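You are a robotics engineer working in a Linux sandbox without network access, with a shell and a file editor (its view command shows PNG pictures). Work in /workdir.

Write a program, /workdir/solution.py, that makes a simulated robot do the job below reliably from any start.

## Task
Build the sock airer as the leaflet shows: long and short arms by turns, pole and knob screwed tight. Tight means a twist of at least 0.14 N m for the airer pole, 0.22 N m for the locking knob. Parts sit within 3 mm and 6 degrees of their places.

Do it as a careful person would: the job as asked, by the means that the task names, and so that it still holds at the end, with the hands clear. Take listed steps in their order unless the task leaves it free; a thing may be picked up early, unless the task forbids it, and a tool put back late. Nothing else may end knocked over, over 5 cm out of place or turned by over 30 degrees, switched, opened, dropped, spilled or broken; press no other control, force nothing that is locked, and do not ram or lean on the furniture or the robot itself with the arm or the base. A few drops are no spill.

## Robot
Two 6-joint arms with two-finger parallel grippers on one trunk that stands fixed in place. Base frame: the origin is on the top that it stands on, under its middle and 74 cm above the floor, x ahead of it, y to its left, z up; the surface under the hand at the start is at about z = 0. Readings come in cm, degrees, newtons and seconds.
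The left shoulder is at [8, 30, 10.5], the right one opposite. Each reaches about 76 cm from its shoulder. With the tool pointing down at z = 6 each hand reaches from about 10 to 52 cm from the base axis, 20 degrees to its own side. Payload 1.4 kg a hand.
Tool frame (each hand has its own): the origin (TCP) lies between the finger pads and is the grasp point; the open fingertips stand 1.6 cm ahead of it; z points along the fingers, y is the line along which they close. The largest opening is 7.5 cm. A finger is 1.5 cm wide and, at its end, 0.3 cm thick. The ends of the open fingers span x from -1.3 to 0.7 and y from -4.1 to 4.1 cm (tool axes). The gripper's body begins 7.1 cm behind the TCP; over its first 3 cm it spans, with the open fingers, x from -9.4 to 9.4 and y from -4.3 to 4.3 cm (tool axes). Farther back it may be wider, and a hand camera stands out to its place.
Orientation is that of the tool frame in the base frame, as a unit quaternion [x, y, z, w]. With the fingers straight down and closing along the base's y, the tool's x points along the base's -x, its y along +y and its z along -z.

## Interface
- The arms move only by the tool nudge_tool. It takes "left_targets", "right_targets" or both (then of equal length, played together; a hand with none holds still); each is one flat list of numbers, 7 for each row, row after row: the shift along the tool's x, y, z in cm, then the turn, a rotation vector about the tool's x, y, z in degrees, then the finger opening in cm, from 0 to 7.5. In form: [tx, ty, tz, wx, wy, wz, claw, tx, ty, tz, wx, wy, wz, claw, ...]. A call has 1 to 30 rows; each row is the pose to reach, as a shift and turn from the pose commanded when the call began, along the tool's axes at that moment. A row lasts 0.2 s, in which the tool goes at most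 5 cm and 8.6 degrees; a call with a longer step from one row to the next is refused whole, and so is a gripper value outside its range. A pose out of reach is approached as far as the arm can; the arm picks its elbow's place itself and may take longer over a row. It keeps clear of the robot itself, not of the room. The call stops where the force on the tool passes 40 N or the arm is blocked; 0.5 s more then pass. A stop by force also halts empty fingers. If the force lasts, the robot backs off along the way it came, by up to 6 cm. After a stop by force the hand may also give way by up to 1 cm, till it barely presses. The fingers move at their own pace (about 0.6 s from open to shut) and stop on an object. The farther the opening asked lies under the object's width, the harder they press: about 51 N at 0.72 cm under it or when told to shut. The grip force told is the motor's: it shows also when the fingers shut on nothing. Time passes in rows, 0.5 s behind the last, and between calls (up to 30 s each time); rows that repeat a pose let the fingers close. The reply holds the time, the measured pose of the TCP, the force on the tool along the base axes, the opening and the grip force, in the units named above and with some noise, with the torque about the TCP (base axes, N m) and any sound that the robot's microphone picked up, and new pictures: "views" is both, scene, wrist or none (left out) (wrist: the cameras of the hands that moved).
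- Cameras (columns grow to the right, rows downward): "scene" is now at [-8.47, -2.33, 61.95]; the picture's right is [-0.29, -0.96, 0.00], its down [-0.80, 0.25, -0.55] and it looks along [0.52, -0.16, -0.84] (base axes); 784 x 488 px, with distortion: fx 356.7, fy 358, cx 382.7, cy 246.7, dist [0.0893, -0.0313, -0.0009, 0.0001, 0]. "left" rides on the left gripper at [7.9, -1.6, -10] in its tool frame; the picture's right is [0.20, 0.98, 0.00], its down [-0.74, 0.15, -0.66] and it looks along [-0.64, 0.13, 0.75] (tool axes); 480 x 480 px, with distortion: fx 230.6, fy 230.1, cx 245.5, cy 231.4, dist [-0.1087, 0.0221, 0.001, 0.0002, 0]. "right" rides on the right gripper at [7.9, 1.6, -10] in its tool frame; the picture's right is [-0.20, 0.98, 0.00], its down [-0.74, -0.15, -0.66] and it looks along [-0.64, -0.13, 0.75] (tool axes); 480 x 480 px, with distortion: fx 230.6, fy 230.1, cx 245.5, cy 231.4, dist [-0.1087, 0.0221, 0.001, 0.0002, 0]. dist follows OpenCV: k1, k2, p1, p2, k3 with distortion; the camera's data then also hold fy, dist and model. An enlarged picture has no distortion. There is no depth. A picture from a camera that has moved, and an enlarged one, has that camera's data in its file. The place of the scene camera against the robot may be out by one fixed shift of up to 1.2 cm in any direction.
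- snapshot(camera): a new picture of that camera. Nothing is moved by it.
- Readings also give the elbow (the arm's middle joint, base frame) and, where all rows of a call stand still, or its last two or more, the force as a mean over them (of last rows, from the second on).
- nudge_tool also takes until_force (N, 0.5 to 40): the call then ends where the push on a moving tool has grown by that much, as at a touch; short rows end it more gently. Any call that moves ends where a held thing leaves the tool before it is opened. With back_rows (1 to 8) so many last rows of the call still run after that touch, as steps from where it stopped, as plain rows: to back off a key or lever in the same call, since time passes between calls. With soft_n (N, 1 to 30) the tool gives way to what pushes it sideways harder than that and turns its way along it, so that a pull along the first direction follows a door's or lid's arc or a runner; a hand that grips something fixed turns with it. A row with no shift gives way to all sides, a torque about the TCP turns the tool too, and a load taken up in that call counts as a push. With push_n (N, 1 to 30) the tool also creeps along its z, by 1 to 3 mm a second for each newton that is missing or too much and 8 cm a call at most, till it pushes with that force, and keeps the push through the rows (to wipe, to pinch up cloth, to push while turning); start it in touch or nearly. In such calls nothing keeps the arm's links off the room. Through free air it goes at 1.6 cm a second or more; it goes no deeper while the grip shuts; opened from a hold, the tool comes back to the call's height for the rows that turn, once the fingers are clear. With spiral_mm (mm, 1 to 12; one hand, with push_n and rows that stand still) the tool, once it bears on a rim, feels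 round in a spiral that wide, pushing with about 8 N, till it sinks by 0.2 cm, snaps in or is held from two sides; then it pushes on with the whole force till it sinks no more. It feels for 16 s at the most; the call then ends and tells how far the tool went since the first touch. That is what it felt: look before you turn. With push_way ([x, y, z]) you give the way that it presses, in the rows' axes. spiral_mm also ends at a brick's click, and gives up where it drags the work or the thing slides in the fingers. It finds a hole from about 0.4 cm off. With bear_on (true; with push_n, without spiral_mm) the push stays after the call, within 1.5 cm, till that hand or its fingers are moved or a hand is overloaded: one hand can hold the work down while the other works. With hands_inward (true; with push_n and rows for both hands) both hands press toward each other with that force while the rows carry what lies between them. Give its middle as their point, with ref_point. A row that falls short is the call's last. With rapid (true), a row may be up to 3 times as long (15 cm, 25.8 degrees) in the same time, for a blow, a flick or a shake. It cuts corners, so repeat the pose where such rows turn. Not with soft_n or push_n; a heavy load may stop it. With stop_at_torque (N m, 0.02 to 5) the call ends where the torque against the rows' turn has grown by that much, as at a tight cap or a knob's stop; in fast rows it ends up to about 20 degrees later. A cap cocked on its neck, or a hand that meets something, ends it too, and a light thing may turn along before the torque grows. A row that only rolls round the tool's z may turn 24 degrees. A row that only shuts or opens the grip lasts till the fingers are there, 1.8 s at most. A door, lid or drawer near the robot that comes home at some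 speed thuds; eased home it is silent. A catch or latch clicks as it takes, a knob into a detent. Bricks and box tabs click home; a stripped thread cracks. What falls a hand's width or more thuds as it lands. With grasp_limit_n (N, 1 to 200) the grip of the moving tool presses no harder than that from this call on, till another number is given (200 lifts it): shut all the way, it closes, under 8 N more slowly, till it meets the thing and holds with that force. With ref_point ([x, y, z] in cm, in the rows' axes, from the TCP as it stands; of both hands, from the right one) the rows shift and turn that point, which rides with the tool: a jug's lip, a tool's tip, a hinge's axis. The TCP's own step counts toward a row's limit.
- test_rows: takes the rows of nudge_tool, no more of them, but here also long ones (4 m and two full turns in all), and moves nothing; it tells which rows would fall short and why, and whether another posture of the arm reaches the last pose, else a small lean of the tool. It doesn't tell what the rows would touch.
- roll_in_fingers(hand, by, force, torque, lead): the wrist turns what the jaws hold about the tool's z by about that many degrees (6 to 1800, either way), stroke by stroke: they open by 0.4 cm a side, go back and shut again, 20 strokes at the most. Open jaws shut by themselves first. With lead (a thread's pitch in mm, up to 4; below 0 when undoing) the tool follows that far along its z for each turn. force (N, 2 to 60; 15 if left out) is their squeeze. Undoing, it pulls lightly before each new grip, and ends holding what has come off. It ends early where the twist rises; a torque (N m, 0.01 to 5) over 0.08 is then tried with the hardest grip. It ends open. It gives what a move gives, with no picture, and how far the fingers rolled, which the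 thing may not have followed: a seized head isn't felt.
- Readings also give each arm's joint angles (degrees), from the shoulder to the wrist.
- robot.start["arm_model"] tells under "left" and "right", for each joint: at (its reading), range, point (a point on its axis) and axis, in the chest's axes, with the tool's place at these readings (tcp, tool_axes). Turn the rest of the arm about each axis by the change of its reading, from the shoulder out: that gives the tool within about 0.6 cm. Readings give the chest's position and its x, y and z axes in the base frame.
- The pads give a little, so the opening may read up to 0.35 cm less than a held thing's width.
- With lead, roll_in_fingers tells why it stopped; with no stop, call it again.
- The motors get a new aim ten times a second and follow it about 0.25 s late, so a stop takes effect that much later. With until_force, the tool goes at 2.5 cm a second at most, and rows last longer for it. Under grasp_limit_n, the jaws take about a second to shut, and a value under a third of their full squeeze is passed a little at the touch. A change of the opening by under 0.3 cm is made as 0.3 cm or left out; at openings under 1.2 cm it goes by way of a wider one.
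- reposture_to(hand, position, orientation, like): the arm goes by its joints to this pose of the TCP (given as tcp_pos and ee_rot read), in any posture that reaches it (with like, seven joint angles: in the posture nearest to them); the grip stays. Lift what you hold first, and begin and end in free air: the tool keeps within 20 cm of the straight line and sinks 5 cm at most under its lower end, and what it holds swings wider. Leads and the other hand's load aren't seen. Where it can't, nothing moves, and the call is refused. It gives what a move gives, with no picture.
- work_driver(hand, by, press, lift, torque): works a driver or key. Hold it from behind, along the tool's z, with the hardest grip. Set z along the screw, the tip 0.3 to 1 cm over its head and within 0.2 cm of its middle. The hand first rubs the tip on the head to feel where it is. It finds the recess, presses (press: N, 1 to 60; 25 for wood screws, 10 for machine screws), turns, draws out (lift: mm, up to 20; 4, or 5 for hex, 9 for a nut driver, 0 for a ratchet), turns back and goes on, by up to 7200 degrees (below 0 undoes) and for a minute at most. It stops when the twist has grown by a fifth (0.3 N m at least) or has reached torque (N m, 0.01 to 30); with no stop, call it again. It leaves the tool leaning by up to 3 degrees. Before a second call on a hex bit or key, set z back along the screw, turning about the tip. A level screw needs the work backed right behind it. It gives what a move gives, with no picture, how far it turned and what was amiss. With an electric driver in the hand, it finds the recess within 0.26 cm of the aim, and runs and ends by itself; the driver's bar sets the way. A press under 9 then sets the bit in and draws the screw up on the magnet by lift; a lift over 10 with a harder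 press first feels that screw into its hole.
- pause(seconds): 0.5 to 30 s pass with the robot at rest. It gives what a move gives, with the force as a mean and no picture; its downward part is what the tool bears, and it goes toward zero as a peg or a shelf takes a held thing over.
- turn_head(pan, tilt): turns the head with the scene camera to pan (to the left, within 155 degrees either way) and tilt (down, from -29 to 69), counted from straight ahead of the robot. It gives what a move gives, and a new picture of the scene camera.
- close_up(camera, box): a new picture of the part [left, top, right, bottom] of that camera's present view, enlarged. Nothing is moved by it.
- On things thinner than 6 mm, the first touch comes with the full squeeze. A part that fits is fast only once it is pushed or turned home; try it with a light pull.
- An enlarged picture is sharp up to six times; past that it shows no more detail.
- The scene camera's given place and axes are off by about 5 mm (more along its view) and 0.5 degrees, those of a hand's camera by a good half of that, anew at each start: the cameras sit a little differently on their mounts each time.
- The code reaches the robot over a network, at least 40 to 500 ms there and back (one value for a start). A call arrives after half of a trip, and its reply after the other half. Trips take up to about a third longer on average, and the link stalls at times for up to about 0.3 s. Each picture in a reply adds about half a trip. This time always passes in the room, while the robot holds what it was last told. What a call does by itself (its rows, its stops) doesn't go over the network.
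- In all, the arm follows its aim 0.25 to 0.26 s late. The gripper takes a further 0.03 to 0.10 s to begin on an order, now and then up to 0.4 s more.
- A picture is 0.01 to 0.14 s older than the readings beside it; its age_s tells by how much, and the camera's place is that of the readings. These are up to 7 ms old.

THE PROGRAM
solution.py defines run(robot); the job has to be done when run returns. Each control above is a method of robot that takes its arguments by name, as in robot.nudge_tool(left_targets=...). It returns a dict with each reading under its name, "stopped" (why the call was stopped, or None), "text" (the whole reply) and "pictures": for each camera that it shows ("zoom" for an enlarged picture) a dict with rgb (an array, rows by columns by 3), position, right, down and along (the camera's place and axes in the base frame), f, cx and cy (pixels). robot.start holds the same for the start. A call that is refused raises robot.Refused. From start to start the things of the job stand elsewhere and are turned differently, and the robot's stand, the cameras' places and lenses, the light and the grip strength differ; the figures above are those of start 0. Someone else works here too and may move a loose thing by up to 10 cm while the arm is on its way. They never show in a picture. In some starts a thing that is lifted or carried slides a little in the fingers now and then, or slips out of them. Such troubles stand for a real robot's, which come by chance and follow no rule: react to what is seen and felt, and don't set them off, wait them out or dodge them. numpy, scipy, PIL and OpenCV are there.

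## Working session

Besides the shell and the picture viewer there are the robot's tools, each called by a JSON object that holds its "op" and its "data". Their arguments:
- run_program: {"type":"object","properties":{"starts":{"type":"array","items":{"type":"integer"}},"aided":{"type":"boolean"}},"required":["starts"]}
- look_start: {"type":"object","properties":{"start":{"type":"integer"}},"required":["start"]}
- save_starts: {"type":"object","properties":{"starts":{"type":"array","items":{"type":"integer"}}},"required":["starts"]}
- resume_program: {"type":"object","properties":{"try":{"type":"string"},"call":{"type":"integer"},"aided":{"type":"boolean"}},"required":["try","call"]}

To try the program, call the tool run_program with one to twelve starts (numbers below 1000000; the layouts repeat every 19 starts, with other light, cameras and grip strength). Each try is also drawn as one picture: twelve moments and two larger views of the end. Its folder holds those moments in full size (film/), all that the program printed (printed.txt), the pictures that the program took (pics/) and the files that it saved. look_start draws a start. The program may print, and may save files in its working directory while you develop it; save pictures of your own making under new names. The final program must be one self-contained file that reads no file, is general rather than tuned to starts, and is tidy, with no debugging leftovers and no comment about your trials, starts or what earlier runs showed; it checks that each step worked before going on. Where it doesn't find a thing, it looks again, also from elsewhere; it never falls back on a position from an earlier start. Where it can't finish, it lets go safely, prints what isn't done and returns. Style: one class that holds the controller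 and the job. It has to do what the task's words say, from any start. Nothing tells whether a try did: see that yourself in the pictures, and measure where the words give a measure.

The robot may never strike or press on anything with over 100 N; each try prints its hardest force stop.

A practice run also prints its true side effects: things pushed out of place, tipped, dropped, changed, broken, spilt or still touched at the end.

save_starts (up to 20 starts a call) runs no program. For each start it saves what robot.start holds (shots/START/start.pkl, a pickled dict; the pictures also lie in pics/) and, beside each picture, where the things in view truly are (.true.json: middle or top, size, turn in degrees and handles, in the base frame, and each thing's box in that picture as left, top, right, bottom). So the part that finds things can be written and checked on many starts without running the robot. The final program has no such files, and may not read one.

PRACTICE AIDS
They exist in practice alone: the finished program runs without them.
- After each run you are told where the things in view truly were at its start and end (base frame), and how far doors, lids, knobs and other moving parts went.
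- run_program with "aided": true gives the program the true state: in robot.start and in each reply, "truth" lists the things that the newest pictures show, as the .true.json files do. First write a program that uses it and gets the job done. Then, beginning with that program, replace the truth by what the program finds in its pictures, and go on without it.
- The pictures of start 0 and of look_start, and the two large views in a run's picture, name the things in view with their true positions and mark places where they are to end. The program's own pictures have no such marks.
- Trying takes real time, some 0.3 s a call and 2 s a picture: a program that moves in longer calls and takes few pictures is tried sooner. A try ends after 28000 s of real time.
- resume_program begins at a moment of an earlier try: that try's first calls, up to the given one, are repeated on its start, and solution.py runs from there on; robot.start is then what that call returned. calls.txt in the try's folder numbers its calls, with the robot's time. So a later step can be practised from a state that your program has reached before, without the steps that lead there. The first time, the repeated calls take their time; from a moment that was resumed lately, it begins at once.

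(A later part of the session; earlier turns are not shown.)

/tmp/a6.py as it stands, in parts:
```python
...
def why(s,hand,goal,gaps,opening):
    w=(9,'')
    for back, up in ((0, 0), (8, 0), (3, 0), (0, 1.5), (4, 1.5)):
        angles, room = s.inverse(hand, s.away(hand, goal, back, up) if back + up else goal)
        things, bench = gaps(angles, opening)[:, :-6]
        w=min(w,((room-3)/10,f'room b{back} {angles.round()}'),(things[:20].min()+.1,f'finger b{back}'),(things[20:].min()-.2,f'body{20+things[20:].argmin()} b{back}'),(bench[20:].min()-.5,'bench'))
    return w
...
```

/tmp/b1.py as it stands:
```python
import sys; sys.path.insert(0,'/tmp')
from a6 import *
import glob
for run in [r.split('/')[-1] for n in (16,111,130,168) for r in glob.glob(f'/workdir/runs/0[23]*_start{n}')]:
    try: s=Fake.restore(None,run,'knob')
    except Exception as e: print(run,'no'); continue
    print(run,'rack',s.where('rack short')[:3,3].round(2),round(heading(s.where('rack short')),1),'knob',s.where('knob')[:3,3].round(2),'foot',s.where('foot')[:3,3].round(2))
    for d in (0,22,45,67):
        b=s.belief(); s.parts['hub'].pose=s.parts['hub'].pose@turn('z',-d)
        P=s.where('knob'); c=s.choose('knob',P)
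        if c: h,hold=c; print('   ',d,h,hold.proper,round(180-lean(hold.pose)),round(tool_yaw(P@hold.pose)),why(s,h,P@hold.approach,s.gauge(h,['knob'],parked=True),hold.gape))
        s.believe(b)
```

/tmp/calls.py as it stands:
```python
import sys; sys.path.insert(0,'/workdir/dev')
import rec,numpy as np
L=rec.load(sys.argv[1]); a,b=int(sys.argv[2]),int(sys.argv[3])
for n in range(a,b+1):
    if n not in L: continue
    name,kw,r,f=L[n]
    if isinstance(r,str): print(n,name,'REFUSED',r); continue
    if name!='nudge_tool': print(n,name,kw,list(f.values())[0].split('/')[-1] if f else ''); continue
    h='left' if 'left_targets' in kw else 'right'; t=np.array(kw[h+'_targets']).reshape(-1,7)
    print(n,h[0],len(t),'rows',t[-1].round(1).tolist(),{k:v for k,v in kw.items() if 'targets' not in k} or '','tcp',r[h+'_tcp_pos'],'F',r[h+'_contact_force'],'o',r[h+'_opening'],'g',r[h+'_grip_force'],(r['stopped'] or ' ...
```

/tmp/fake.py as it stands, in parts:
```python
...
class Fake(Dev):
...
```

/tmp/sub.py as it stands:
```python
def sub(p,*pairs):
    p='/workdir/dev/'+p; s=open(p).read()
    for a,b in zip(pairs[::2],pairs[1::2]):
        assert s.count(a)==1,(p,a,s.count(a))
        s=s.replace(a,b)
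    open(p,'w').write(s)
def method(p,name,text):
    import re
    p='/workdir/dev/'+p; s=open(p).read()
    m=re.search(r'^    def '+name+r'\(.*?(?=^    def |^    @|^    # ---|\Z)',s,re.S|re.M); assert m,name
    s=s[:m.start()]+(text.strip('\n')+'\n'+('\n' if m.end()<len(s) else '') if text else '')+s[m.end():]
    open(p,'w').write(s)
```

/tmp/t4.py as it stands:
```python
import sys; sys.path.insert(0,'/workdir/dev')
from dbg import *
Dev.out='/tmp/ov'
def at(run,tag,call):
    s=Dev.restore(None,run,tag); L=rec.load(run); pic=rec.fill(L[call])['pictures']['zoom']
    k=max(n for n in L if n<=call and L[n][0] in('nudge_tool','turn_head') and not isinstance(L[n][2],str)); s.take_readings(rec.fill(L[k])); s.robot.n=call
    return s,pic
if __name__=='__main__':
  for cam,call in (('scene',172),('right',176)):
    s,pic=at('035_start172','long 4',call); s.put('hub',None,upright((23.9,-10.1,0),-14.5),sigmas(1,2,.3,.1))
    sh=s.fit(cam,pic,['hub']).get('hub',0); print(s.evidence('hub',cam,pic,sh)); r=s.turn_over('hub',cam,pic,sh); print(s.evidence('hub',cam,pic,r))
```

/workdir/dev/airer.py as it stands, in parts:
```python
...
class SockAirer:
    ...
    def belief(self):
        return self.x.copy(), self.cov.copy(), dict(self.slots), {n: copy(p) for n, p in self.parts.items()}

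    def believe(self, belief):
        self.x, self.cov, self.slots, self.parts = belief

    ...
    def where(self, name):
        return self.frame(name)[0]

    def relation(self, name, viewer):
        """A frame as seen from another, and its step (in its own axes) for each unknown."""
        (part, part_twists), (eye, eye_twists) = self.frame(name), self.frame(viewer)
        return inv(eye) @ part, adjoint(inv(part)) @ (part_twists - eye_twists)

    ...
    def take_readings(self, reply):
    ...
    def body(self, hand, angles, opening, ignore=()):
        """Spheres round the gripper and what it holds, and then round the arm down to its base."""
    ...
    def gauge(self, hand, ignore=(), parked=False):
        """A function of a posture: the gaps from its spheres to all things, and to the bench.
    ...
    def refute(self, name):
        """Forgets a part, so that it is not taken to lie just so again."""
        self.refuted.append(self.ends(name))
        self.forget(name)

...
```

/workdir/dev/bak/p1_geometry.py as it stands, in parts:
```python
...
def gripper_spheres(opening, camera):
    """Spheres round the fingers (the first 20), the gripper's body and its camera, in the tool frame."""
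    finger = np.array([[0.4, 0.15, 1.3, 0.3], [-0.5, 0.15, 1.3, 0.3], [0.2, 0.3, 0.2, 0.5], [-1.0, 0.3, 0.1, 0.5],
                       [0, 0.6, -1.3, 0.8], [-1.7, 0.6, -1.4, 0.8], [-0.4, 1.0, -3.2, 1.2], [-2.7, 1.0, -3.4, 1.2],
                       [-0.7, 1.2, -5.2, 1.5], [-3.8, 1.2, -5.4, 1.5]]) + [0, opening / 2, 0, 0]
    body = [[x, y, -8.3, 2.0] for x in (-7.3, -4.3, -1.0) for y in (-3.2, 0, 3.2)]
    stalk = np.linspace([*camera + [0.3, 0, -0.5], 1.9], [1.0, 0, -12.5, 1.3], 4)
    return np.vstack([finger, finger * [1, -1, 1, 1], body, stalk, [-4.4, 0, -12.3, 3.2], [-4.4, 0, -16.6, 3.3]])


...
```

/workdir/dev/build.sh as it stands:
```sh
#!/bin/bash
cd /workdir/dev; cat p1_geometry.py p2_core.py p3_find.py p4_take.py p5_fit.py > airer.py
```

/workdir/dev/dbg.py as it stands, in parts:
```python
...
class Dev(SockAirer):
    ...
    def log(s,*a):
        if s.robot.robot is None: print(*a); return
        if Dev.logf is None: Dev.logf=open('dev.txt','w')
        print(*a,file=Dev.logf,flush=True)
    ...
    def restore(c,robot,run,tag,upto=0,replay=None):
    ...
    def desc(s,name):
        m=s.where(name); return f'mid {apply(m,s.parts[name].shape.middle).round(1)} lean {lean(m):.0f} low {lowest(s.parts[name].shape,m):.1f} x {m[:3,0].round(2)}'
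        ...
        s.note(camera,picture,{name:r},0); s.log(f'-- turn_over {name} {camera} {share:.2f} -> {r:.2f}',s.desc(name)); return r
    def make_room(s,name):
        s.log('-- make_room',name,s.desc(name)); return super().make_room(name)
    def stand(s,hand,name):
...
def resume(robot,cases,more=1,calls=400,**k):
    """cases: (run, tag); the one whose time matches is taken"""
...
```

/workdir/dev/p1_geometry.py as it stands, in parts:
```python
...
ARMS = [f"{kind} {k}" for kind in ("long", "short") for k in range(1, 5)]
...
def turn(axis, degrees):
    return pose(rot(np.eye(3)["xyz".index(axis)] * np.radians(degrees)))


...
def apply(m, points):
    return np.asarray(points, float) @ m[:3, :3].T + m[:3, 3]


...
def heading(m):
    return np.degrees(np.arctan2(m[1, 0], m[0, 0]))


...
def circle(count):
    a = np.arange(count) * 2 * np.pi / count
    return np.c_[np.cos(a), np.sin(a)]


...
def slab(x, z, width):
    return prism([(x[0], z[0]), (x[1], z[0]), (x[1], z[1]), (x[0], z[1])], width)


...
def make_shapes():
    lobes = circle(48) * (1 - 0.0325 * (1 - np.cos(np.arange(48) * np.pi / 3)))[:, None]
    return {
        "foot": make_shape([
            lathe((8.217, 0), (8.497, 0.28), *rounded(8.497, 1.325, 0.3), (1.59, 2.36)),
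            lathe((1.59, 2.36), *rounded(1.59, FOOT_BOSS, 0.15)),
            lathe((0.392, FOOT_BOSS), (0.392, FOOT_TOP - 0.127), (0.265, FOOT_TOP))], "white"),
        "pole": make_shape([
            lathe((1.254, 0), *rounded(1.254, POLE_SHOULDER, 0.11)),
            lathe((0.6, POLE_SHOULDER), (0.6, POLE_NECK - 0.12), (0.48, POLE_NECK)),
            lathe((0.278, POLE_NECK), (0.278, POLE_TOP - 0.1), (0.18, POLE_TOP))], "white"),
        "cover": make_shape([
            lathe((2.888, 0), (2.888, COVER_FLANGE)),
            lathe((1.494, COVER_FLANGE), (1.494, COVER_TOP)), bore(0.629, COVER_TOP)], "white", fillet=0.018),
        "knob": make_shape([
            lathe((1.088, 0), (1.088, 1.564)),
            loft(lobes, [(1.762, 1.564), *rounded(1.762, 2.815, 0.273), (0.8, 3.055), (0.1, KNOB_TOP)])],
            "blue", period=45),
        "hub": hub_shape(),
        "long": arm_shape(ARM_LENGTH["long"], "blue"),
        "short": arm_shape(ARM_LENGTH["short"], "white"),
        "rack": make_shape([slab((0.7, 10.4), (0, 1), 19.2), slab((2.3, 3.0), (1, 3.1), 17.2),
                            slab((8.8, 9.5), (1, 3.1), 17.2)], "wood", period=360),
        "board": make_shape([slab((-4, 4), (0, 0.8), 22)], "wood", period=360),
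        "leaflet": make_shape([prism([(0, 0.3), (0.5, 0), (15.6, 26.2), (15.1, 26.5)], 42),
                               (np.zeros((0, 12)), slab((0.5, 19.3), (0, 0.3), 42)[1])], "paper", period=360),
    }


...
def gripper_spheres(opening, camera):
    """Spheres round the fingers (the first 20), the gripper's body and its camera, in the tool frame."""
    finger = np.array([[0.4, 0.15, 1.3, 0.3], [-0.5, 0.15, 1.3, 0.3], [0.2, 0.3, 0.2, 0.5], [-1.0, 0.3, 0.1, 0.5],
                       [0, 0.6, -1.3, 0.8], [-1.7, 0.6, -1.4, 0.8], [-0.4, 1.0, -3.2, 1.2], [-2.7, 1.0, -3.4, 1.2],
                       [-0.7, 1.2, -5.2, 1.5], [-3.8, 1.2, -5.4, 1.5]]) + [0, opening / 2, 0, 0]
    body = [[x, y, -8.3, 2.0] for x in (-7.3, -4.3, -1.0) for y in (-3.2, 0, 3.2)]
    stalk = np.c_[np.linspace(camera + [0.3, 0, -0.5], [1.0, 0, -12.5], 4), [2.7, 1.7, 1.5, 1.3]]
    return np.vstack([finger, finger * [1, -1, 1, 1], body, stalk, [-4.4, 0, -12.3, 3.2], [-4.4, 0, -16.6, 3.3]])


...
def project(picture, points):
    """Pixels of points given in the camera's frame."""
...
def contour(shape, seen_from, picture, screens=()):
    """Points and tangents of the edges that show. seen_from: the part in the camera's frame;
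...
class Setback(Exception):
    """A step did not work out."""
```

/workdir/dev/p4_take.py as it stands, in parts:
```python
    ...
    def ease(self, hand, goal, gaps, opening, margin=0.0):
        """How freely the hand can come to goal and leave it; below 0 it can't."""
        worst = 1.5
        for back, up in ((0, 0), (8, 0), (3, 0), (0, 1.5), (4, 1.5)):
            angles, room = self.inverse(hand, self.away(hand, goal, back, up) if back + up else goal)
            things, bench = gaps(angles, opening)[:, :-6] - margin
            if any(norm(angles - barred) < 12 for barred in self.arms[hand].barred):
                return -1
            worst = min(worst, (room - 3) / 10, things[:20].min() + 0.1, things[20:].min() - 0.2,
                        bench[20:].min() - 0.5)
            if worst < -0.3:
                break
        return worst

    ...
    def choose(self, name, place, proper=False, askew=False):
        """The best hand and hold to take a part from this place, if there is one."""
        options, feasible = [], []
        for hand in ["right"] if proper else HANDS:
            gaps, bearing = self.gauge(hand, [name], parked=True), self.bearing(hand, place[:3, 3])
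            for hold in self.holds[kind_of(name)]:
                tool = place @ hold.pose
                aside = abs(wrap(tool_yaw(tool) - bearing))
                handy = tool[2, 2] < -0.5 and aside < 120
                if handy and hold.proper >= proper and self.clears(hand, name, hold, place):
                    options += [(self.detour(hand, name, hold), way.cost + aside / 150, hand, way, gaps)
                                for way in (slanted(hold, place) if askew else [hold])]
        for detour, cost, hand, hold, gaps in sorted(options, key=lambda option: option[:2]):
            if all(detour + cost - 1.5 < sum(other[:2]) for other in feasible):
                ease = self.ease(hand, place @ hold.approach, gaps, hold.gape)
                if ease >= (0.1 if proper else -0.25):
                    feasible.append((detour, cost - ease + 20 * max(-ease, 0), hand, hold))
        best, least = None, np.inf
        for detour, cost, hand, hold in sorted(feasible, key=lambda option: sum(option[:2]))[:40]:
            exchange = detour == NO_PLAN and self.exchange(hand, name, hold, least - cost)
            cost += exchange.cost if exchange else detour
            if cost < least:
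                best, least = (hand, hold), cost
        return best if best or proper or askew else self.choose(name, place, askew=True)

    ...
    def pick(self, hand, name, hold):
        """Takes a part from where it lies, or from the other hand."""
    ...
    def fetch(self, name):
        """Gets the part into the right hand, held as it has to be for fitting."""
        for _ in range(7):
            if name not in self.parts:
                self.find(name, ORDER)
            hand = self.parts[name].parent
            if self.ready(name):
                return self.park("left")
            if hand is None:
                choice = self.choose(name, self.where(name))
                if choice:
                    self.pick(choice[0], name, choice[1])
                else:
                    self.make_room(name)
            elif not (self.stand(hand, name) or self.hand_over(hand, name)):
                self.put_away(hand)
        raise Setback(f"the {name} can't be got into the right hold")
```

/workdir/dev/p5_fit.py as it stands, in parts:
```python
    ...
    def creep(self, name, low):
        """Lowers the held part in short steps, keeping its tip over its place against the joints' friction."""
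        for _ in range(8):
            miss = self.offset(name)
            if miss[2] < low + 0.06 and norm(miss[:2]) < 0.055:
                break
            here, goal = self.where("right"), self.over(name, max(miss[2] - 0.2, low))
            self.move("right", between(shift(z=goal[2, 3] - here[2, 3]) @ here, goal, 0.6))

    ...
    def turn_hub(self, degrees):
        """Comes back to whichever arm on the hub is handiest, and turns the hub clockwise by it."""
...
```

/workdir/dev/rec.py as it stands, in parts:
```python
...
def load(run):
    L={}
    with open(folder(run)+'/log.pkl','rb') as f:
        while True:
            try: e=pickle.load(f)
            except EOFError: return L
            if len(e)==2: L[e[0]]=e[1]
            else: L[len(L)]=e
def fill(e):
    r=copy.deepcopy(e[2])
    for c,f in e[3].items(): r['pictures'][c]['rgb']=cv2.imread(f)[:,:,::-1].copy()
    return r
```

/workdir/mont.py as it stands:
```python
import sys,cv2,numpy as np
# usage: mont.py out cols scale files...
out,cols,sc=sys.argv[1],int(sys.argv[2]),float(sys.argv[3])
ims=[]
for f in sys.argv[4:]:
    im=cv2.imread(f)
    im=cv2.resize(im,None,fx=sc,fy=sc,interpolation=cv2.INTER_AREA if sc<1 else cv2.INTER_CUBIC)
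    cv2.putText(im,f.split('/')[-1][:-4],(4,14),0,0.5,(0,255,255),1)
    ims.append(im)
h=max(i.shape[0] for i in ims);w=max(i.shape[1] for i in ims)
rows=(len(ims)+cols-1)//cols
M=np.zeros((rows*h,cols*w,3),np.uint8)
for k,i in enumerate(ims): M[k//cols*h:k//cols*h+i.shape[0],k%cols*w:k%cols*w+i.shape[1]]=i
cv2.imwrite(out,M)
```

View /tmp/m.png

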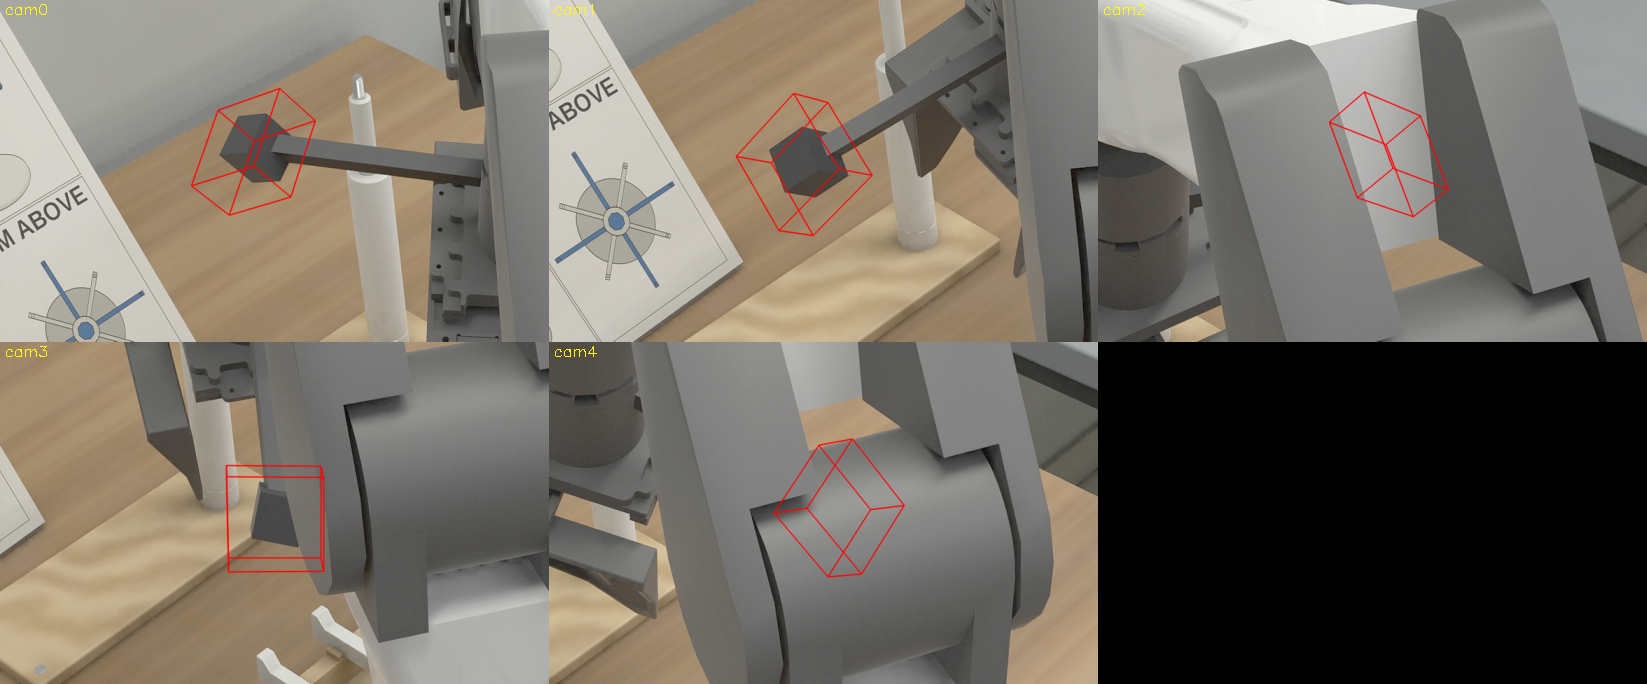

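```bash
cd /workdir/dev; python - <<'E'
import sys; sys.path.insert(0,'/tmp')
from sub import *
sub('p1_geometry.py',"""    stalk = np.c_[np.linspace(camera + [0.3, 0, -0.5], [1.0, 0, -12.5], 4), [2.7, 1.7, 1.5, 1.3]]
""","""    stalk = np.linspace([*camera + [0.3, 0, -0.5], 1.9], [1.0, 0, -12.5, 1.3], 4)
""")
E
./build.sh; cat > /tmp/b4.py <<'E'
import sys; sys.path.insert(0,'/tmp')
from t4 import *
def draw(s,pic,cam,names,out,crop=None):
    im=pic['rgb'][:,:,::-1].copy(); k=1
    if crop: k=4; im=cv2.resize(im,None,fx=4,fy=4,interpolation=cv2.INTER_CUBIC)
    for n in names:
        F=s.relation(n,cam+' camera')[0]; pts,_=contour(s.parts[n].shape,F,pic)
        P=(project(pic,apply(F,pts))+.5)*k-.5
        for a in P: cv2.circle(im,(int(a[0]),int(a[1])),1,(0,0,255),-1)
    if crop: c=P.mean(0).astype(int); im=im[max(c[1]-240,0):c[1]+240,c[0]-380:c[0]+380]
    cv2.imwrite(out,im)
if __name__=='__main__':
    run='035_start168'; s=Dev.restore(None,run,'rec696'); L=rec.load(run)
    draw(s,rec.fill(L[703])['pictures']['scene'],'scene',['rack short'],'/tmp/r1.png',1)
    s,pic=at('035_start174','rec422',410); draw(s,pic,'scene',['rack short'],'/tmp/r2.png')
    s,pic=at(run,'rec499',495); draw(s,pic,'right',['rack short'],'/tmp/r3.png')
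E
python /tmp/b4.py; python ../mont.py /tmp/m.png 3 0.8 /tmp/r[123].png
```

```text
(no output)
```

View /tmp/m.png

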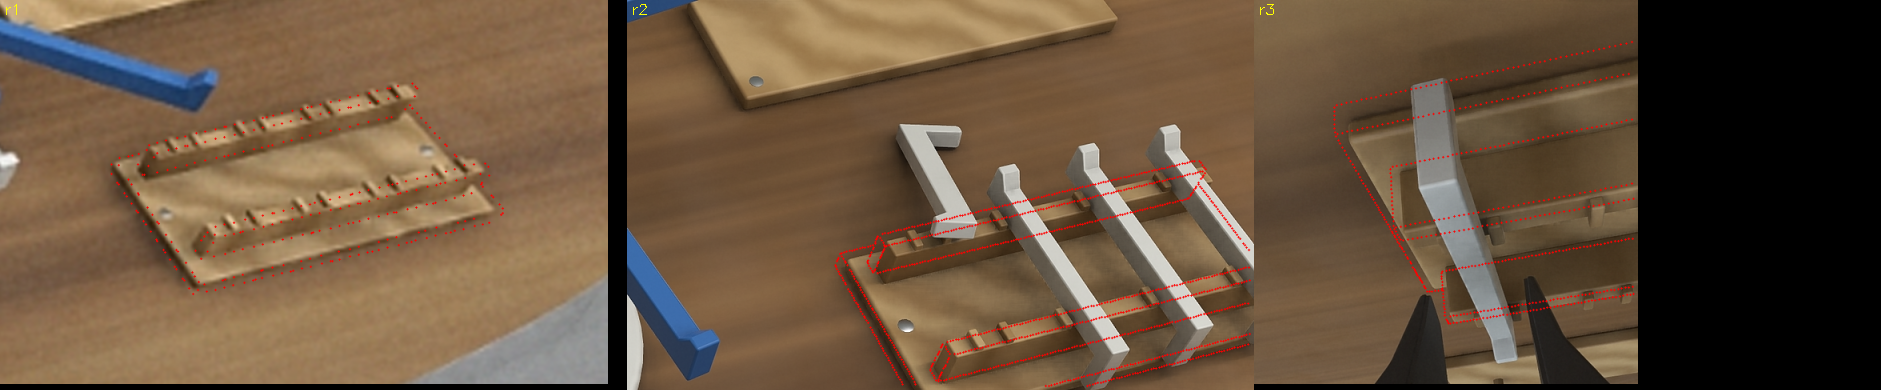

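```bash
cd /workdir/dev; python - <<'E'
import sys; sys.path.insert(0,'/tmp')
from sub import *
sub('p1_geometry.py',"camera + [0.3, 0, -0.5], 1.9]","camera + [0.5, 0, -0.6], 1.9]",
"slab((2.3, 3.0), (1, 3.1), 17.2)","slab((2.3, 3.0), (1, 3.6), 17.2)","slab((8.8, 9.5), (1, 3.1), 17.2)","slab((8.7, 9.4), (1, 3.6), 17.2)")
sub('p4_take.py',"((0, 0), (8, 0), (3, 0), (0, 1.5), (4, 1.5))","((0, 0), (8, 0), (3.5, 0), (1.7, 0), (0, 1.5), (4, 1.5))")
E
./build.sh; (timeout 560 python /tmp/fake19.py 0 1 2 3 4 5 6 7 8 9 > /tmp/f1.txt 2>&1 &) ; timeout 560 python /tmp/fake19.py 10 11 12 13 14 15 16 17 18 > /tmp/f2.txt 2>&1; python /tmp/b1.py 2>&1 | tail -10 | cut -c1-150; sleep 10; cat /tmp/f1.txt /tmp/f2.txt | sed -E 's/ [0-9]+r [0-9]+s//g; s/ [ls][1-4]:r \|//g' | cut -c1-200
```

```text
023_start130 rack [ 23.93 -56.48   0.  ] 0.6 knob [ 40.03 -40.11  -0.05] foot [ 34.08 -27.51   0.01]
    0 right False 30 -102 (np.float64(0.8296665692504519), 'room b4 [-40.  31.  86.  77.  61.  64.]')
    22 right True 40 48 (np.float64(0.9107640742863661), 'body21 b4')
    45 right False 30 -102 (np.float64(0.8296665692504519), 'room b4 [-40.  31.  86.  77.  61.  64.]')
    67 right True 36 48 (np.float64(1.005312131395524), 'body25 b8')
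035_start168 rack [ 21.59 -57.58   0.  ] -0.2 knob [ 38.37 -41.13  -0.02] foot [ 32.51 -28.54   0.01]
    0 right False 50 47 (np.float64(0.019535707638685895), 'body29 b3')
    22 right True 40 47 (np.float64(0.7977524643686864), 'body21 b0')
    45 right False 30 -103 (np.float64(0.8597131012051111), 'body30 b8')
    67 right True 36 47 (np.float64(0.9152178198106558), 'body22 b0')
0 pe:r | hb:lr | cr:r | kb:r | 
1 pe:r | hb:lr | cr:r | kb:r | 
2 pe:r | hb:r | cr:lr | kb:r | 
3 pe:r | hb:r | cr:r | kb:r | 
4 pe:r | hb:r | cr:r | kb:r | 
5 pe:r | hb:r | cr:r | kb:r | 
6 pe:r | hb:lr | cr:r | kb:r | 
7 pe:r | hb:r | cr:r | kb:r | 
8 pe:r | hb:r | cr:r | kb:r | 
9 pe:r | hb:r | 10 pe:r | hb:r | cr:r | kb:r | 
11 pe:r | hb:lr | cr:r | kb:r | 
12 pe:r | hb:r | cr:r | kb:r | 
13 pe:r | hb:r | cr:lr | kb:rr | 
14 pe:r | hb:r | cr:lr | kb:r | 
15 pe:r | hb:r | cr:r | kb:r | 
16 pe:r | hb:r | cr:r | kb:rr | 
17 pe:r | hb:r | cr:r | kb:r | 
18 pe:r | hb:lr | cr:r | kb:rLr | 
```

```bash
cd /workdir/dev; tail -1 /tmp/f1.txt | cut -c1-200; cat > /tmp/e9.py <<'E'
import sys; sys.path.insert(0,'/tmp')
from sub import *
sub('p4_take.py',
'''"""The best hand and hold to take a part from this place, if there is one."""''','''"""The best hand and hold to take a part from this place, and their ease, if there are any."""''',
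"feasible.append((detour, cost - ease + 20 * max(-ease, 0), hand, hold))","feasible.append((detour, cost - ease + 20 * max(-ease, 0), hand, hold, ease))",
"for detour, cost, hand, hold in sorted(feasible","for detour, cost, hand, hold, ease in sorted(feasible",
"best, least = (hand, hold), cost","best, least = SimpleNamespace(hand=hand, hold=hold, ease=ease - askew), cost",
"""                if choice:
                    self.pick(choice[0], name, choice[1])
                else:
                    self.make_room(name)
""","""                if self.make_room(name, choice.ease if choice else -np.inf):
                    continue
                if not choice:
                    self.refute(name)
                    raise Setback(f"neither hand can take the {name}")
                self.pick(choice.hand, name, choice.hold)
""","for _ in range(7):\n            if name not in self.parts","for _ in range(8):\n            if name not in self.parts")
method('p5_fit.py','make_room','''
    def make_room(self, name, ease):
        """Turns the hub if its arms leave the hands little ease at a part under them. Tells whether it did."""
        for degrees in (22, -22, 45, -45) if ease < 0.2 and self.done & set(ARMS) else ():
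            before = self.belief()
            self.parts["hub"].pose = self.parts["hub"].pose @ turn("z", -degrees)
            choice = self.choose(name, self.where(name))
            self.believe(before)
            if choice and choice.ease > ease + 0.4:
                self.turn_hub(degrees)
                return True
        return False
''')
sub('dbg.py','''    def make_room(s,name):
        s.log('-- make_room',name,s.desc(name)); return super().make_room(name)''','''    def make_room(s,name,ease):
        r=super().make_room(name,ease)
        if ease<0.2: s.log('-- make_room',name,f'{ease:.2f}',r)
        return r''')
E
python /tmp/e9.py; ./build.sh; sed -i 's/if c: h,hold=c;/if c: h,hold=c.hand,c.hold;/' /tmp/b1.py
python - <<'E'
s=open('/tmp/fake19.py').read()
if 'make_room' not in s:
    s=s.replace("        t=time.time(); s.cur=n;","        mr=Fake.make_room.__get__(s); s.make_room=lambda nm,e:(seq.append(f'({e:.1f})' if e<0.45 else ''),mr(nm,e))[1]\n        t=time.time(); s.cur=n;")
open('/tmp/fake19.py','w').write(s)
E
timeout 570 python /tmp/fake19.py 0 1 2 3 4 5 6 7 8  > /tmp/f1.txt 2>&1 & timeout 570 python /tmp/fake19.py 9 10 11 12 13 14 15 16 17 18 > /tmp/f2.txt 2>&1; wait; cat /tmp/f1.txt /tmp/f2.txt | sed -E 's/ [0-9]+r [0-9]+s//g; s/ [ls][1-4]:r \|//g' | cut -c1-200
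```

```text
9 pe:r 34r 0s | hb:r 46r 3s | l4:r 34r 3s | l3:r 35r 4s | l2:r 36r 4s | l1:r 37r 7s | s2:r 37r 2s | s1:r 38r 2s | s3:r 39r 2s | s4:r 40r 3s | cr:r 35r 3s | kb:r 32r 2s | 
0 pe:r | hb:lr | cr:(-0.0)r | kb:r | 
1 pe:r | hb:lr | cr:r | kb:r | 
2 pe:r | hb:r | cr:lr | kb:r | 
3 pe:r | hb:(0.1)r | cr:r | kb:r | 
4 pe:r | hb:r | cr:(0.4)r | kb:r | 
5 pe:r | hb:r | cr:r | kb:r | 
6 pe:r | hb:lr | cr:r | kb:r | 
7 pe:r | hb:r | cr:r | kb:r | 
8 pe:r | hb:r | cr:r | kb:r | 
9 pe:r | hb:r | cr:r | kb:r | 
10 pe:r | hb:(-0.0)r | cr:r | kb:r | 
11 pe:r | hb:lr | cr:r | kb:r | 
12 pe:r | hb:r | cr:(0.3)r | kb:r | 
13 pe:r | hb:r | cr:lr | kb:rr | 
14 pe:r | hb:r | cr:lr | kb:r | 
15 pe:r | hb:r | cr:r | kb:r | 
16 pe:r | hb:r | cr:r | kb:rr | 
17 pe:r | hb:r | cr:r | kb:r | 
18 pe:r | hb:lr | cr:r | kb:rLr | 
```

```bash
cd /workdir/dev; cat > /tmp/b5.py <<'E'
import sys; sys.path.insert(0,'/tmp')
from a6 import *
import glob,re
for k,name in ((0,'cover'),(3,'hub'),(10,'hub'),(12,'cover'),(4,'cover')):
  for r in sorted(glob.glob('/workdir/runs/0[23]*_start*')):
    run=r.split('/')[-1]
    if int(run.split('start')[1])%19!=k or run[:3] not in('020','021','023','035','027') or not os.path.exists(f'{r}/ck_{name}.pkl'): continue
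    s=Fake.restore(None,run,name)
    if name not in s.parts or s.parts[name].parent: continue
    P=s.where(name); c=s.choose(name,P)
    if c: w=why(s,c.hand,P@c.hold.approach,s.gauge(c.hand,[name],parked=True),c.hold.gape); print(k,run,name,P[:2,3].round(),c.hand,f'{c.ease:.2f} {w[0]:.2f}',w[1],'|',[l[l.index('dev'):l.index('Tz')] for l in open(r+'/dev.txt') if f'] at {name}' in l][:1])
E
python /tmp/b5.py 2>&1 | cut -c1-200
```

```text
Traceback (most recent call last):
  File "/tmp/b5.py", line 11, in <module>
    if c: w=why(s,c.hand,P@c.hold.approach,s.gauge(c.hand,[name],parked=True),c.hold.gape); print(k,run,name,P[:2,3].round(),c.hand,f'{c.ease:.2f} {w[0]:.2f}',w[1],'|',[l[l.index('dev'):l.index('Tz')]
                                                                                                                                                                           ~~~~~~~^^^^^^^
ValueError: substring not found
```

```bash
cd /workdir/dev; sed -i "s/l\[l.index('dev'):l.index('Tz')\]/l[l.index(' at')+8:l.index('Tz')]/" /tmp/b5.py; python /tmp/b5.py 2>&1 | cut -c1-200
```

```text
0 020_start0 cover [43. -2.] right 0.52 0.52 body29 b0 | ['r pads [-0.13  0.03 -0.04] tilt 35.0 roll -0.4 sd 0.06 F[-2.5, 0.0, 1.0] ']
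0 023_start114 cover [42. -2.] right 1.39 1.39 body29 b0 | ['r right dev [-0.07 -0.05 -0.13] [-0.  -0.2 -0.3] sd 0.05 F[0.1, 0.7, 5.1] ']
0 027_start152 cover [44.  1.] right 0.74 0.74 body23 b8 | ['r right dev [-0.1   0.02 -0.  ] [ 0.  -0.1  0.1] sd 0.06 F[-4.4, -1.4, 3.2] ']
0 035_start171 cover [43. -1.] left 1.50 2.19 body20 b4 | ['r left dev [ 0.01  0.13 -0.1 ] [ 0.1 -0.4  0.3] sd 0.11 F[-5.5, 4.1, 0.9] ']
3 023_start117 hub [44. 17.] right 0.10 0.10 body29 b0 | ['right dev [-0.03  0.09  0.06] [ 0.1 -0.  -0. ] sd 0.11 F[-3.5, -5.3, -0.2] ']
3 027_start155 hub [40. 13.] right 0.13 0.13 body29 b0 | ['right dev [-0.04 -0.1   0.03] [ 0.2 -0.2  0.2] sd 0.11 F[-8.5, -8.8, -0.8] ']
3 035_start174 hub [49. 12.] right 0.26 0.26 body29 b0 | ['right dev [ 0.07 -0.06 -0.07] [0.3 0.3 0.3] sd 0.11 F[-5.4, -7.6, -0.2] ']
10 021_start105 hub [51. 14.] right 0.99 0.99 room b0 [ 42.  64.  33.  43.  71. -20.] | ['right dev [0.04 0.02 0.03] [0.2 0.2 0.2] sd 0.11 F[-9.3, -8.9, -2.1] ']
10 027_start162 hub [50. 16.] right 0.71 0.71 room b0 [ 42.  65.  30.  44.  71. -21.] | ['right dev [-0.11  0.03 -0.02] [ 0.1 -0.5 -0.2] sd 0.12 F[-10.9, -7.3, -0.8] ']
12 023_start126 cover [32. 19.] right -0.01 -0.01 body45 b0 | ['r left dev [-0.03 -0.02 -0.05] [ 0.  -0.2  0.3] sd 0.21 F[-1.4, 0.1, 0.2] ']
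12 035_start164 cover [33. 18.] right 0.25 0.25 body29 b0 | ['r right dev [ 0.05  0.05 -0.14] [0.1 0.  0.4] sd 0.08 F[-3.3, -5.8, -0.3] ']
4 023_start118 cover [33. 26.] left 1.50 2.39 room b8 [  8.  -3. 112.  61.  89.  -7.] | ['r left dev [-0.09 -0.05  0.02] [ 0.  -0.5  0.1] sd 0.22 F[-0.5, 0.7, 1.7] ']
```

```bash
cd /workdir/dev; python - <<'E'
import sys; sys.path.insert(0,'/tmp')
from sub import *
sub('p4_take.py',"20 * max(-ease, 0)","20 * max(0.2 - ease, 0)")
E
./build.sh; cat > ../solution.py <<'E'
import sys; sys.path.insert(0,'/workdir/dev')
from dbg import *
def run(robot): resume(robot,[('035_start175','rec548'),('035_start172','rec147'),('035_start173','rec719'),('035_start168','rec499'),('035_start169','rec29'),('035_start168','rec696')],more=1,calls=400)
E
```

```text
(no output)
```

{"op": "resume_program", "data": {"try": "035_start172", "call": 147, "aided": true}}

```text
start 172: the program ran to its end; ended at 393 s after 75 calls; force stops 0; side effects: none; picture: runs/038_start172/film.png
truly, at the start (base frame, cm): airer hub middle [32.0, 27.7, 1.6], turned 15.0 degrees; long airer arm middle [29.4, 17.6, 3.0], turned 0.0 degrees; long airer arm middle [29.4, 13.2, 3.0], turned 0.0 degrees; long airer arm middle [29.4, 8.8, 3.0], turned 0.0 degrees; long airer arm middle [29.4, 4.4, 3.0], turned 0.0 degrees; short airer arm middle [27.6, -40.4, 3.0], turned 0.0 degrees; short airer arm middle [27.6, -44.8, 3.0], turned 0.0 degrees; short airer arm middle [27.6, -49.2, 3.0], turned 0.0 degrees; short airer arm middle [27.6, -53.6, 3.0], turned 0.0 degrees; hub cover middle [53.0, 1.6, 0.7], turned 59.0 degrees; airer pole middle [47.5, -55.5, 10.4], turned -90.0 degrees; locking knob middle [43.0, -31.9, 1.6], turned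 154.0 degrees; airer foot middle [33.0, -18.0, 2.3], turned -90.0 degrees; leaflet middle [63.4, -27.7, 13.3], turned -85.0 degrees
truly, at the end (base frame, cm): airer hub middle [33.0, -18.0, 18.0], turned -124.0 degrees; long airer arm middle [29.4, 17.6, 3.0], turned 0.0 degrees; long airer arm middle [29.4, 13.2, 3.0], turned 0.0 degrees; long airer arm middle [29.4, 8.8, 3.0], turned 0.0 degrees; long airer arm middle [29.4, 4.4, 3.0], turned 0.0 degrees; short airer arm middle [27.6, -40.4, 3.0], turned 0.0 degrees; short airer arm middle [27.6, -44.8, 3.0], turned 0.0 degrees; short airer arm middle [27.6, -49.2, 3.0], turned 0.0 degrees; short airer arm middle [27.6, -53.6, 3.0], turned 0.0 degrees; hub cover middle [53.0, 1.6, 0.7], turned 59.0 degrees; airer pole middle [33.0, -18.0, 12.8], turned 13.0 degrees; locking knob middle [43.0, -31.9, 1.6], turned 154.0 degrees; airer foot middle [33.0, -18.0, 2.3], turned -90.0 degrees; leaflet middle [63.4, -27.7, 13.3], turned -85.0 degrees
035_start172 rec147 0.0
Setback: resumed.
enough ['hub', 'pole']
```

{"op": "resume_program", "data": {"try": "035_start175", "call": 548, "aided": true}}

```text
start 175: the program ran to its end; ended at 1168 s after 131 calls; force stops 0; side effects: none; picture: runs/039_start175/film.png
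truly, at the start (base frame, cm): airer hub middle [43.2, 9.7, 1.6], turned 16.0 degrees; long airer arm middle [29.4, 17.6, 3.0], turned 0.0 degrees; long airer arm middle [29.4, 13.2, 3.0], turned 0.0 degrees; long airer arm middle [29.4, 8.8, 3.0], turned 0.0 degrees; long airer arm middle [29.4, 4.4, 3.0], turned 0.0 degrees; short airer arm middle [27.6, -40.4, 3.0], turned 0.0 degrees; short airer arm middle [27.6, -44.8, 3.0], turned 0.0 degrees; short airer arm middle [27.6, -49.2, 3.0], turned 0.0 degrees; short airer arm middle [27.6, -53.6, 3.0], turned 0.0 degrees; hub cover middle [32.6, 26.0, 0.7], turned 126.0 degrees; airer pole middle [47.5, -55.5, 10.4], turned -90.0 degrees; locking knob middle [50.1, -38.3, 2.6], turned 86.0 degrees; airer foot middle [33.0, -18.0, 2.3], turned -90.0 degrees
truly, at the end (base frame, cm): airer hub middle [32.8, -18.0, 18.0], turned 13.0 degrees; long airer arm middle [24.6, -19.8, 18.4], turned -167.0 degrees; long airer arm middle [34.6, -26.2, 18.4], turned -77.0 degrees; long airer arm middle [41.0, -16.2, 18.4], turned 13.0 degrees; long airer arm middle [31.0, -9.8, 18.4], turned 103.0 degrees; short airer arm middle [38.4, -21.6, 18.5], turned -32.0 degrees; short airer arm middle [27.6, -44.8, 3.0], turned 0.0 degrees; short airer arm middle [27.6, -49.2, 3.0], turned 0.0 degrees; short airer arm middle [27.6, -53.6, 3.0], turned 0.0 degrees; hub cover middle [32.6, 26.0, 0.7], turned 126.0 degrees; airer pole middle [32.8, -18.0, 12.8], turned 7.0 degrees; locking knob middle [50.1, -38.3, 2.6], turned 86.0 degrees; airer foot middle [32.8, -18.0, 2.3], turned -92.0 degrees; leaflet middle [64.6, -24.5, 13.3], turned -92.0 degrees
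035_start175 rec548 0.0
Setback: resumed.
enough ['hub', 'long 1', 'long 2', 'long 3', 'long 4', 'pole', 'short 1']
```

{"op": "resume_program", "data": {"try": "035_start173", "call": 719, "aided": true}}

```text
start 173: the program ran to its end; ended at 1630 s after 267 calls; force stops 1, the hardest at 47 N; side effects: none; picture: runs/040_start173/film.png
truly, at the start (base frame, cm): airer hub middle [44.3, 13.8, 1.6], turned -62.0 degrees; long airer arm middle [29.4, 17.6, 3.0], turned 0.0 degrees; long airer arm middle [29.4, 13.2, 3.0], turned 0.0 degrees; long airer arm middle [29.4, 8.8, 3.0], turned 0.0 degrees; long airer arm middle [29.4, 4.4, 3.0], turned 0.0 degrees; short airer arm middle [27.6, -40.4, 3.0], turned 0.0 degrees; short airer arm middle [27.6, -44.8, 3.0], turned 0.0 degrees; short airer arm middle [27.6, -49.2, 3.0], turned 0.0 degrees; short airer arm middle [27.6, -53.6, 3.0], turned 0.0 degrees; hub cover middle [39.7, 27.4, 0.7], turned -124.0 degrees; airer pole middle [47.5, -55.5, 10.4], turned -90.0 degrees; locking knob middle [50.9, -43.9, 2.6], turned 172.0 degrees; airer foot middle [33.0, -18.0, 2.3], turned -90.0 degrees
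truly, at the end (base frame, cm): airer hub middle [32.9, -18.0, 18.0], turned -57.0 degrees; long airer arm middle [40.0, -13.6, 18.6], turned 31.0 degrees; long airer arm middle [37.2, -25.2, 18.6], turned -59.0 degrees; long airer arm middle [25.7, -22.3, 18.6], turned -150.0 degrees; long airer arm middle [28.5, -10.8, 18.6], turned 121.0 degrees; short airer arm middle [34.4, -11.5, 18.6], turned 77.0 degrees; short airer arm middle [26.4, -16.4, 18.6], turned 166.0 degrees; short airer arm middle [31.2, -24.4, 18.6], turned -105.0 degrees; short airer arm middle [39.3, -19.6, 18.6], turned -14.0 degrees; hub cover middle [32.9, -17.9, 20.4], turned 34.0 degrees; airer pole middle [32.9, -18.0, 12.8], turned -49.0 degrees; locking knob middle [32.9, -18.0, 22.6], turned 172.0 degrees
035_start173 rec719 0.0
Setback: resumed.
Setback: the right arm was stopped in row 4 (right hand): the force on the tool passed its limit at 47 N (the 
Setback: the right hand missed the knob.
The knob took a twist of 0.44 N m.
The airer is built.
real 796 cpu 73
```

```bash
cd /workdir/runs; cat > /tmp/skim.sh <<'E'
#!/bin/bash
grep -E "^(--|!!|==|PRINT|   TRUE|   missing)|\] (at|down) " /workdir/runs/$1/dev.txt | grep -v -E "checkpoint|None$|^== RECOVER" | grep -v -E "turn_over.* ([0-9.]+) -> \1 " | cut -c1-${2:-150}
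E
chmod +x /tmp/skim.sh; /tmp/skim.sh 040_start173;  echo; /tmp/skim.sh 039_start175
```

```text
PRINT Setback: resumed.
-- identify knob scene: mid [ 63.5 -59.    1.5] lean 180 low -0.0 x [-0.97  0.25 -0.  ]
   TRUE locking knob [63.8, -58.4, 1.6] -150.0 180 [0.0, 3.1]
   missing [] done 11
-- pick knob right from None mid [ 63.5 -59.    1.5] lean 180 low -0.0 x [-0.97  0.25 -0.  ] hold [ 0.7  0.4 -0.1] tilt 130  
[744] at knob right dev [-0.1  -0.08  0.08] [-0.5 -0.  -0.1] sd 0.09 F[-8.3, 2.6, -1.4] Tz -0.03 o3.86 g0.0 
-- stand right knob False
-- pick knob left from right mid [43.  -3.8 31. ] lean 75 low 29.4 x [-0.89 -0.37  0.27] hold [ 0.1 -0.6  2.9] tilt 40 proper 
[760] at knob left dev [0.05 0.08 0.05] [-0.1 -0.2 -0. ] sd 0.11 F[0.1, 1.4, 2.3] Tz -0.03 o6.0 g0.1 
[771] down knob at [33.51 -3.36 -0.05] sd 0.29 F[0.0, 0.8, 3.0] Tz -0.01 o3.29 g33.2 
-- stand left knob True
-- pick knob right from None mid [33.5 -3.2  1.5] lean 0 low -0.0 x [-0.9  -0.43  0.  ] hold [ 0.3 -0.5  3. ] tilt 36 proper 
PRINT Setback: the right arm was stopped in row 4 (right hand): the force on the tool passed its limit at 47 N (the readings are from after the stop);
   TRUE locking knob [33.7, -2.7, 1.6] 160.0 0 [0.0, 3.1]
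   missing [] done 11
-- pick knob right from None mid [33.6 -3.4  1.5] lean 0 low -0.0 x [-0.91 -0.42  0.  ] hold [ 0.4 -0.4  2.9] tilt 40 proper 
-- turn_over knob right 0.00 -> 0.60 mid [35.3 -1.9  5.3] lean 19 low 3.5 x [-0.71 -0.69 -0.13]
[803] at knob right dev [-0.01  0.16 -0.  ] [-0.1  0.1  0.2] sd 0.15 F[0.8, -0.2, -1.9] Tz 0.01 o6.0 g0.0 
PRINT Setback: the right hand missed the knob.
-- identify knob scene: mid [23.7 -5.2  1.5] lean 0 low -0.0 x [ 0.95 -0.32 -0.  ]
   TRUE locking knob [23.9, -4.5, 1.6] 162.0 0 [0.0, 3.1]
   missing [] done 11
-- pick knob right from None mid [23.7 -5.2  1.5] lean 0 low -0.0 x [ 0.95 -0.32 -0.  ] hold [-0.6  0.   2.9] tilt 40 proper 
[826] at knob right dev [-0.07 -0.02  0.08] [ 0.1  0.2 -0.1] sd 0.14 F[-1.1, 2.5, 1.4] Tz -0.04 o6.05 g0.0 
PRINT The knob took a twist of 0.44 N m.
PRINT The knob is fitted.
PRINT The airer is built.

PRINT Setback: resumed.
-- identify short 1 scene: mid [ 15.6 -21.5   0.4] lean 90 low -0.0 x [ 0.85  0.53 -0.  ]
   TRUE short airer arm [15.4, -21.9, 0.5] 32.0 90 [0.0, 0.9]
   missing [] done 6
-- make_room short 1 -0.72 True
-- make_room short 1 0.03 True
-- pick short 1 right from None mid [ 15.6 -21.5   0.4] lean 90 low -0.0 x [ 0.85  0.53 -0.  ] hold [ 7.8  1.4 -0.6] tilt 90  askew
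[597] at short 1 right dev [0.   0.17 0.  ] [ 7.5  0.1 26.9] sd 0.11 F[0.3, 3.1, -0.1] Tz -0.04 o2.98 g0.0 
-- stand right short 1 False
-- pick short 1 left from right mid [12.2 -4.7 23.3] lean 47 low 21.9 x [-0.92 -0.33 -0.21] hold [ 4.5  0.  -0.1] tilt 30 proper 
[608] at short 1 left dev [ 0.06  0.09 -0.05] [ 0.2 -0.2  0.4] sd 0.13 F[1.9, 0.6, 1.4] Tz -0.04 o2.59 g0.1 
[618] down short 1 at [21.48 -0.96  3.22] sd 0.22 F[-0.5, -1.4, 5.0] Tz 0.03 o0.82 g37.9 
-- stand left short 1 True
-- pick short 1 right from None mid [25.7 -3.4  1. ] lean 11 low 0.1 x [ 0.86 -0.48 -0.18] hold [ 4.5  0.  -0.1] tilt 35 proper 
[629] at short 1 right dev [-0.08  0.02 -0.05] [0.  0.2 0.2] sd 0.09 F[-1.1, -1.3, 2.9] Tz -0.04 o2.61 g0.0 
[638] down short 1 at [14.35 -5.76  3.11] sd 0.23 F[0.5, -0.1, 2.1] Tz -0.04 o0.82 g39.8 
-- stand right short 1 True
-- pick short 1 right from None mid [15.9 -1.2  1. ] lean 11 low 0.0 x [ 0.32  0.93 -0.18] hold [ 4.5  0.  -0.1] tilt 30 proper 
[656] at short 1 right dev [0.02 0.02 0.09] [-0.4  0.2 -0.2] sd 0.09 F[-0.5, -2.5, 2.5] Tz -0.08 o2.62 g0.0 
PRINT The short 1 is fitted.
```

```bash
cd /workdir/runs; python /tmp/calls.py 040_start173 775 782 | cut -c1-190; ls 040_start173/ov | awk -F'[._]' '$1>=775 && $1<=803' | tr '\n' ' '; ls 040_start173/ck*; grep -E "^\[(77[5-9]|79[6-9]|80[0-2])\]" 040_start173/dev.txt | cut -c1-80
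```

```text
775 l 16 rows [14.4, 26.1, -26.6, -31.7, 19.3, -52.8, 6.0]  tcp [33.1, 37.97, 19.54] F [0.7, -0.5, -2.5] o 5.98 g 0.1 
776 r 1 rows [0.0, 0.0, 0.0, 0.0, 0.0, 0.0, 6.0]  tcp [-8.25, -64.5, 17.33] F [1.7, 5.8, -2.8] o 6.0 g 0.0 
777 r 30 rows [60.1, 30.3, -29.7, -46.3, -5.7, -48.5, 6.0]  tcp [44.4, -13.92, 25.21] F [2.2, 0.1, 1.8] o 6.0 g 0.1 
778 r 12 rows [24.4, -6.9, -0.3, 4.6, 0.3, -21.6, 6.0]  tcp [29.94, -0.04, 10.71] F [-4.7, 8.3, 14.4] o 5.9 g 0.1 
779 close_up {'camera': 'right', 'box': [188, 99, 268, 179]} 0779_zoom.png
780 r 7 rows [0.7, -1.0, 5.9, 7.8, 4.0, -2.7, 6.0]  tcp [32.63, 0.42, 10.72] F [1.0, 6.4, 4.4] o 5.95 g 0.1 stopped in row 4 (right hand): the force on the tool passed its limit at 47 N (the
781 l 1 rows [0.0, 0.0, 0.0, 0.0, 0.0, 0.0, 6.0]  tcp [33.09, 38.02, 19.52] F [0.4, -0.6, -0.2] o 5.98 g 0.0 
782 l 1 rows [-0.0, -0.0, 0.0, -0.0, 0.0, 0.0, 6.0]  tcp [33.09, 38.02, 19.52] F [1.3, -1.0, 0.7] o 5.98 g 0.0 
0779.jpg 0787.jpg 0789.jpg 0791.jpg 0792.jpg 0797.jpg 0799.jpg 0800.jpg 0801.jpg 040_start173/ck_end.pkl
040_start173/ck_knob.pkl
040_start173/ck_rec719.pkl
040_start173/ck_rec780.pkl
040_start173/ck_rec804.pkl
[779] fit right x5.6 knob:0.96 sur 2.4
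[797] fit right x5.6 knob:1.00 sur 1.0
[799] fit right x4.9 knob:0.12 sur 0.6
[800] fit right x3.1 knob:0.30 sur 4.2
[801] fit right x2.7 knob:0.60 sur 0.0
```

```bash
cd /workdir; cat > /tmp/b2.py <<'E'
import sys; sys.path.insert(0,'/workdir/dev')
from dbg import *
run='040_start173'; s=Dev.restore(None,run,'rec780'); L=rec.load(run)
print([(n,round(heading(s.where(n)))) for n in ARMS])
s2=Dev.restore(None,run,'rec804'); print([(n,round(heading(s2.where(n)))) for n in ARMS[:4]])
for c in (777,778,780):
    s.take_readings(rec.fill(L[c])); a=s.arms['right'].angles; g=s.gauge('right')(a,6)[0]; B=s.body('right',a,6); F=np.array(s.now['right_contact_force']); T=np.array(s.now['right_wrist_torque'])
    print(c,a,F,T,'tcp',s.where('right')[:3,3].round(1),'line',(s.where('right')[:3,3]+100*np.cross(F,T)/(F@F)).round(1),len(B))
    for i in np.argsort(g)[:4]: print('    ',i,round(g[i],1),B[i].round(1))
E
python /tmp/b2.py; python mont.py /tmp/m.png 3 0.7 runs/040_start173/ov/0801.jpg runs/040_start173/ov/0789.jpg
```

```text
[('long 1', 68), ('long 2', -111), ('long 3', -21), ('long 4', 159), ('short 1', 114), ('short 2', -156), ('short 3', 24), ('short 4', -66)]
[('long 1', 40), ('long 2', -140), ('long 3', -50), ('long 4', 131)]
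777 [ 28.9  14.6  63.4  74.5 119.3  74.1] [2.2 0.1 1.8] [0.02 0.07 0.05] tcp [ 43.8 -14.   25.8] line [ 42.3 -14.9  27.6] 54
     10 3.5 [ 42.3 -15.8  23.3   0.3]
     11 4.1 [ 42.7 -16.5  23.8   0.3]
     12 4.3 [ 41.6 -15.9  24.2   0.5]
     14 5.1 [ 40.5 -15.9  25.3   0.8]
778 [ 62.7  21.4  85.8  71.5 130.7  93.3] [-4.7  8.3 14.4] [-1.92 -0.33 -0.42] tcp [28.9  0.2 10.5] line [29.3 -9.7 16.3] 54
     20 2.1 [26.7 -3.9 21.   2. ]
     19 3.5 [25.8 -3.8 16.4  1.5]
     23 4.1 [24.9 -2.5 19.1  2. ]
     21 4.6 [28.4 -1.2 21.4  2. ]
780 [ 61.4  22.2  86.6  64.5 135.6  86.7] [1.  6.4 4.4] [-0.89 -0.13 -0.06] tcp [31.6  0.7 10.5] line [31.9 -5.6 19.6] 54
     20 2.4 [28.7 -3.3 20.9  2. ]
     19 3.3 [28.2 -3.4 16.3  1.5]
     23 3.8 [27.  -2.  18.8  2. ]
     17 5.1 [29.  -3.2 14.1  1.2]
```

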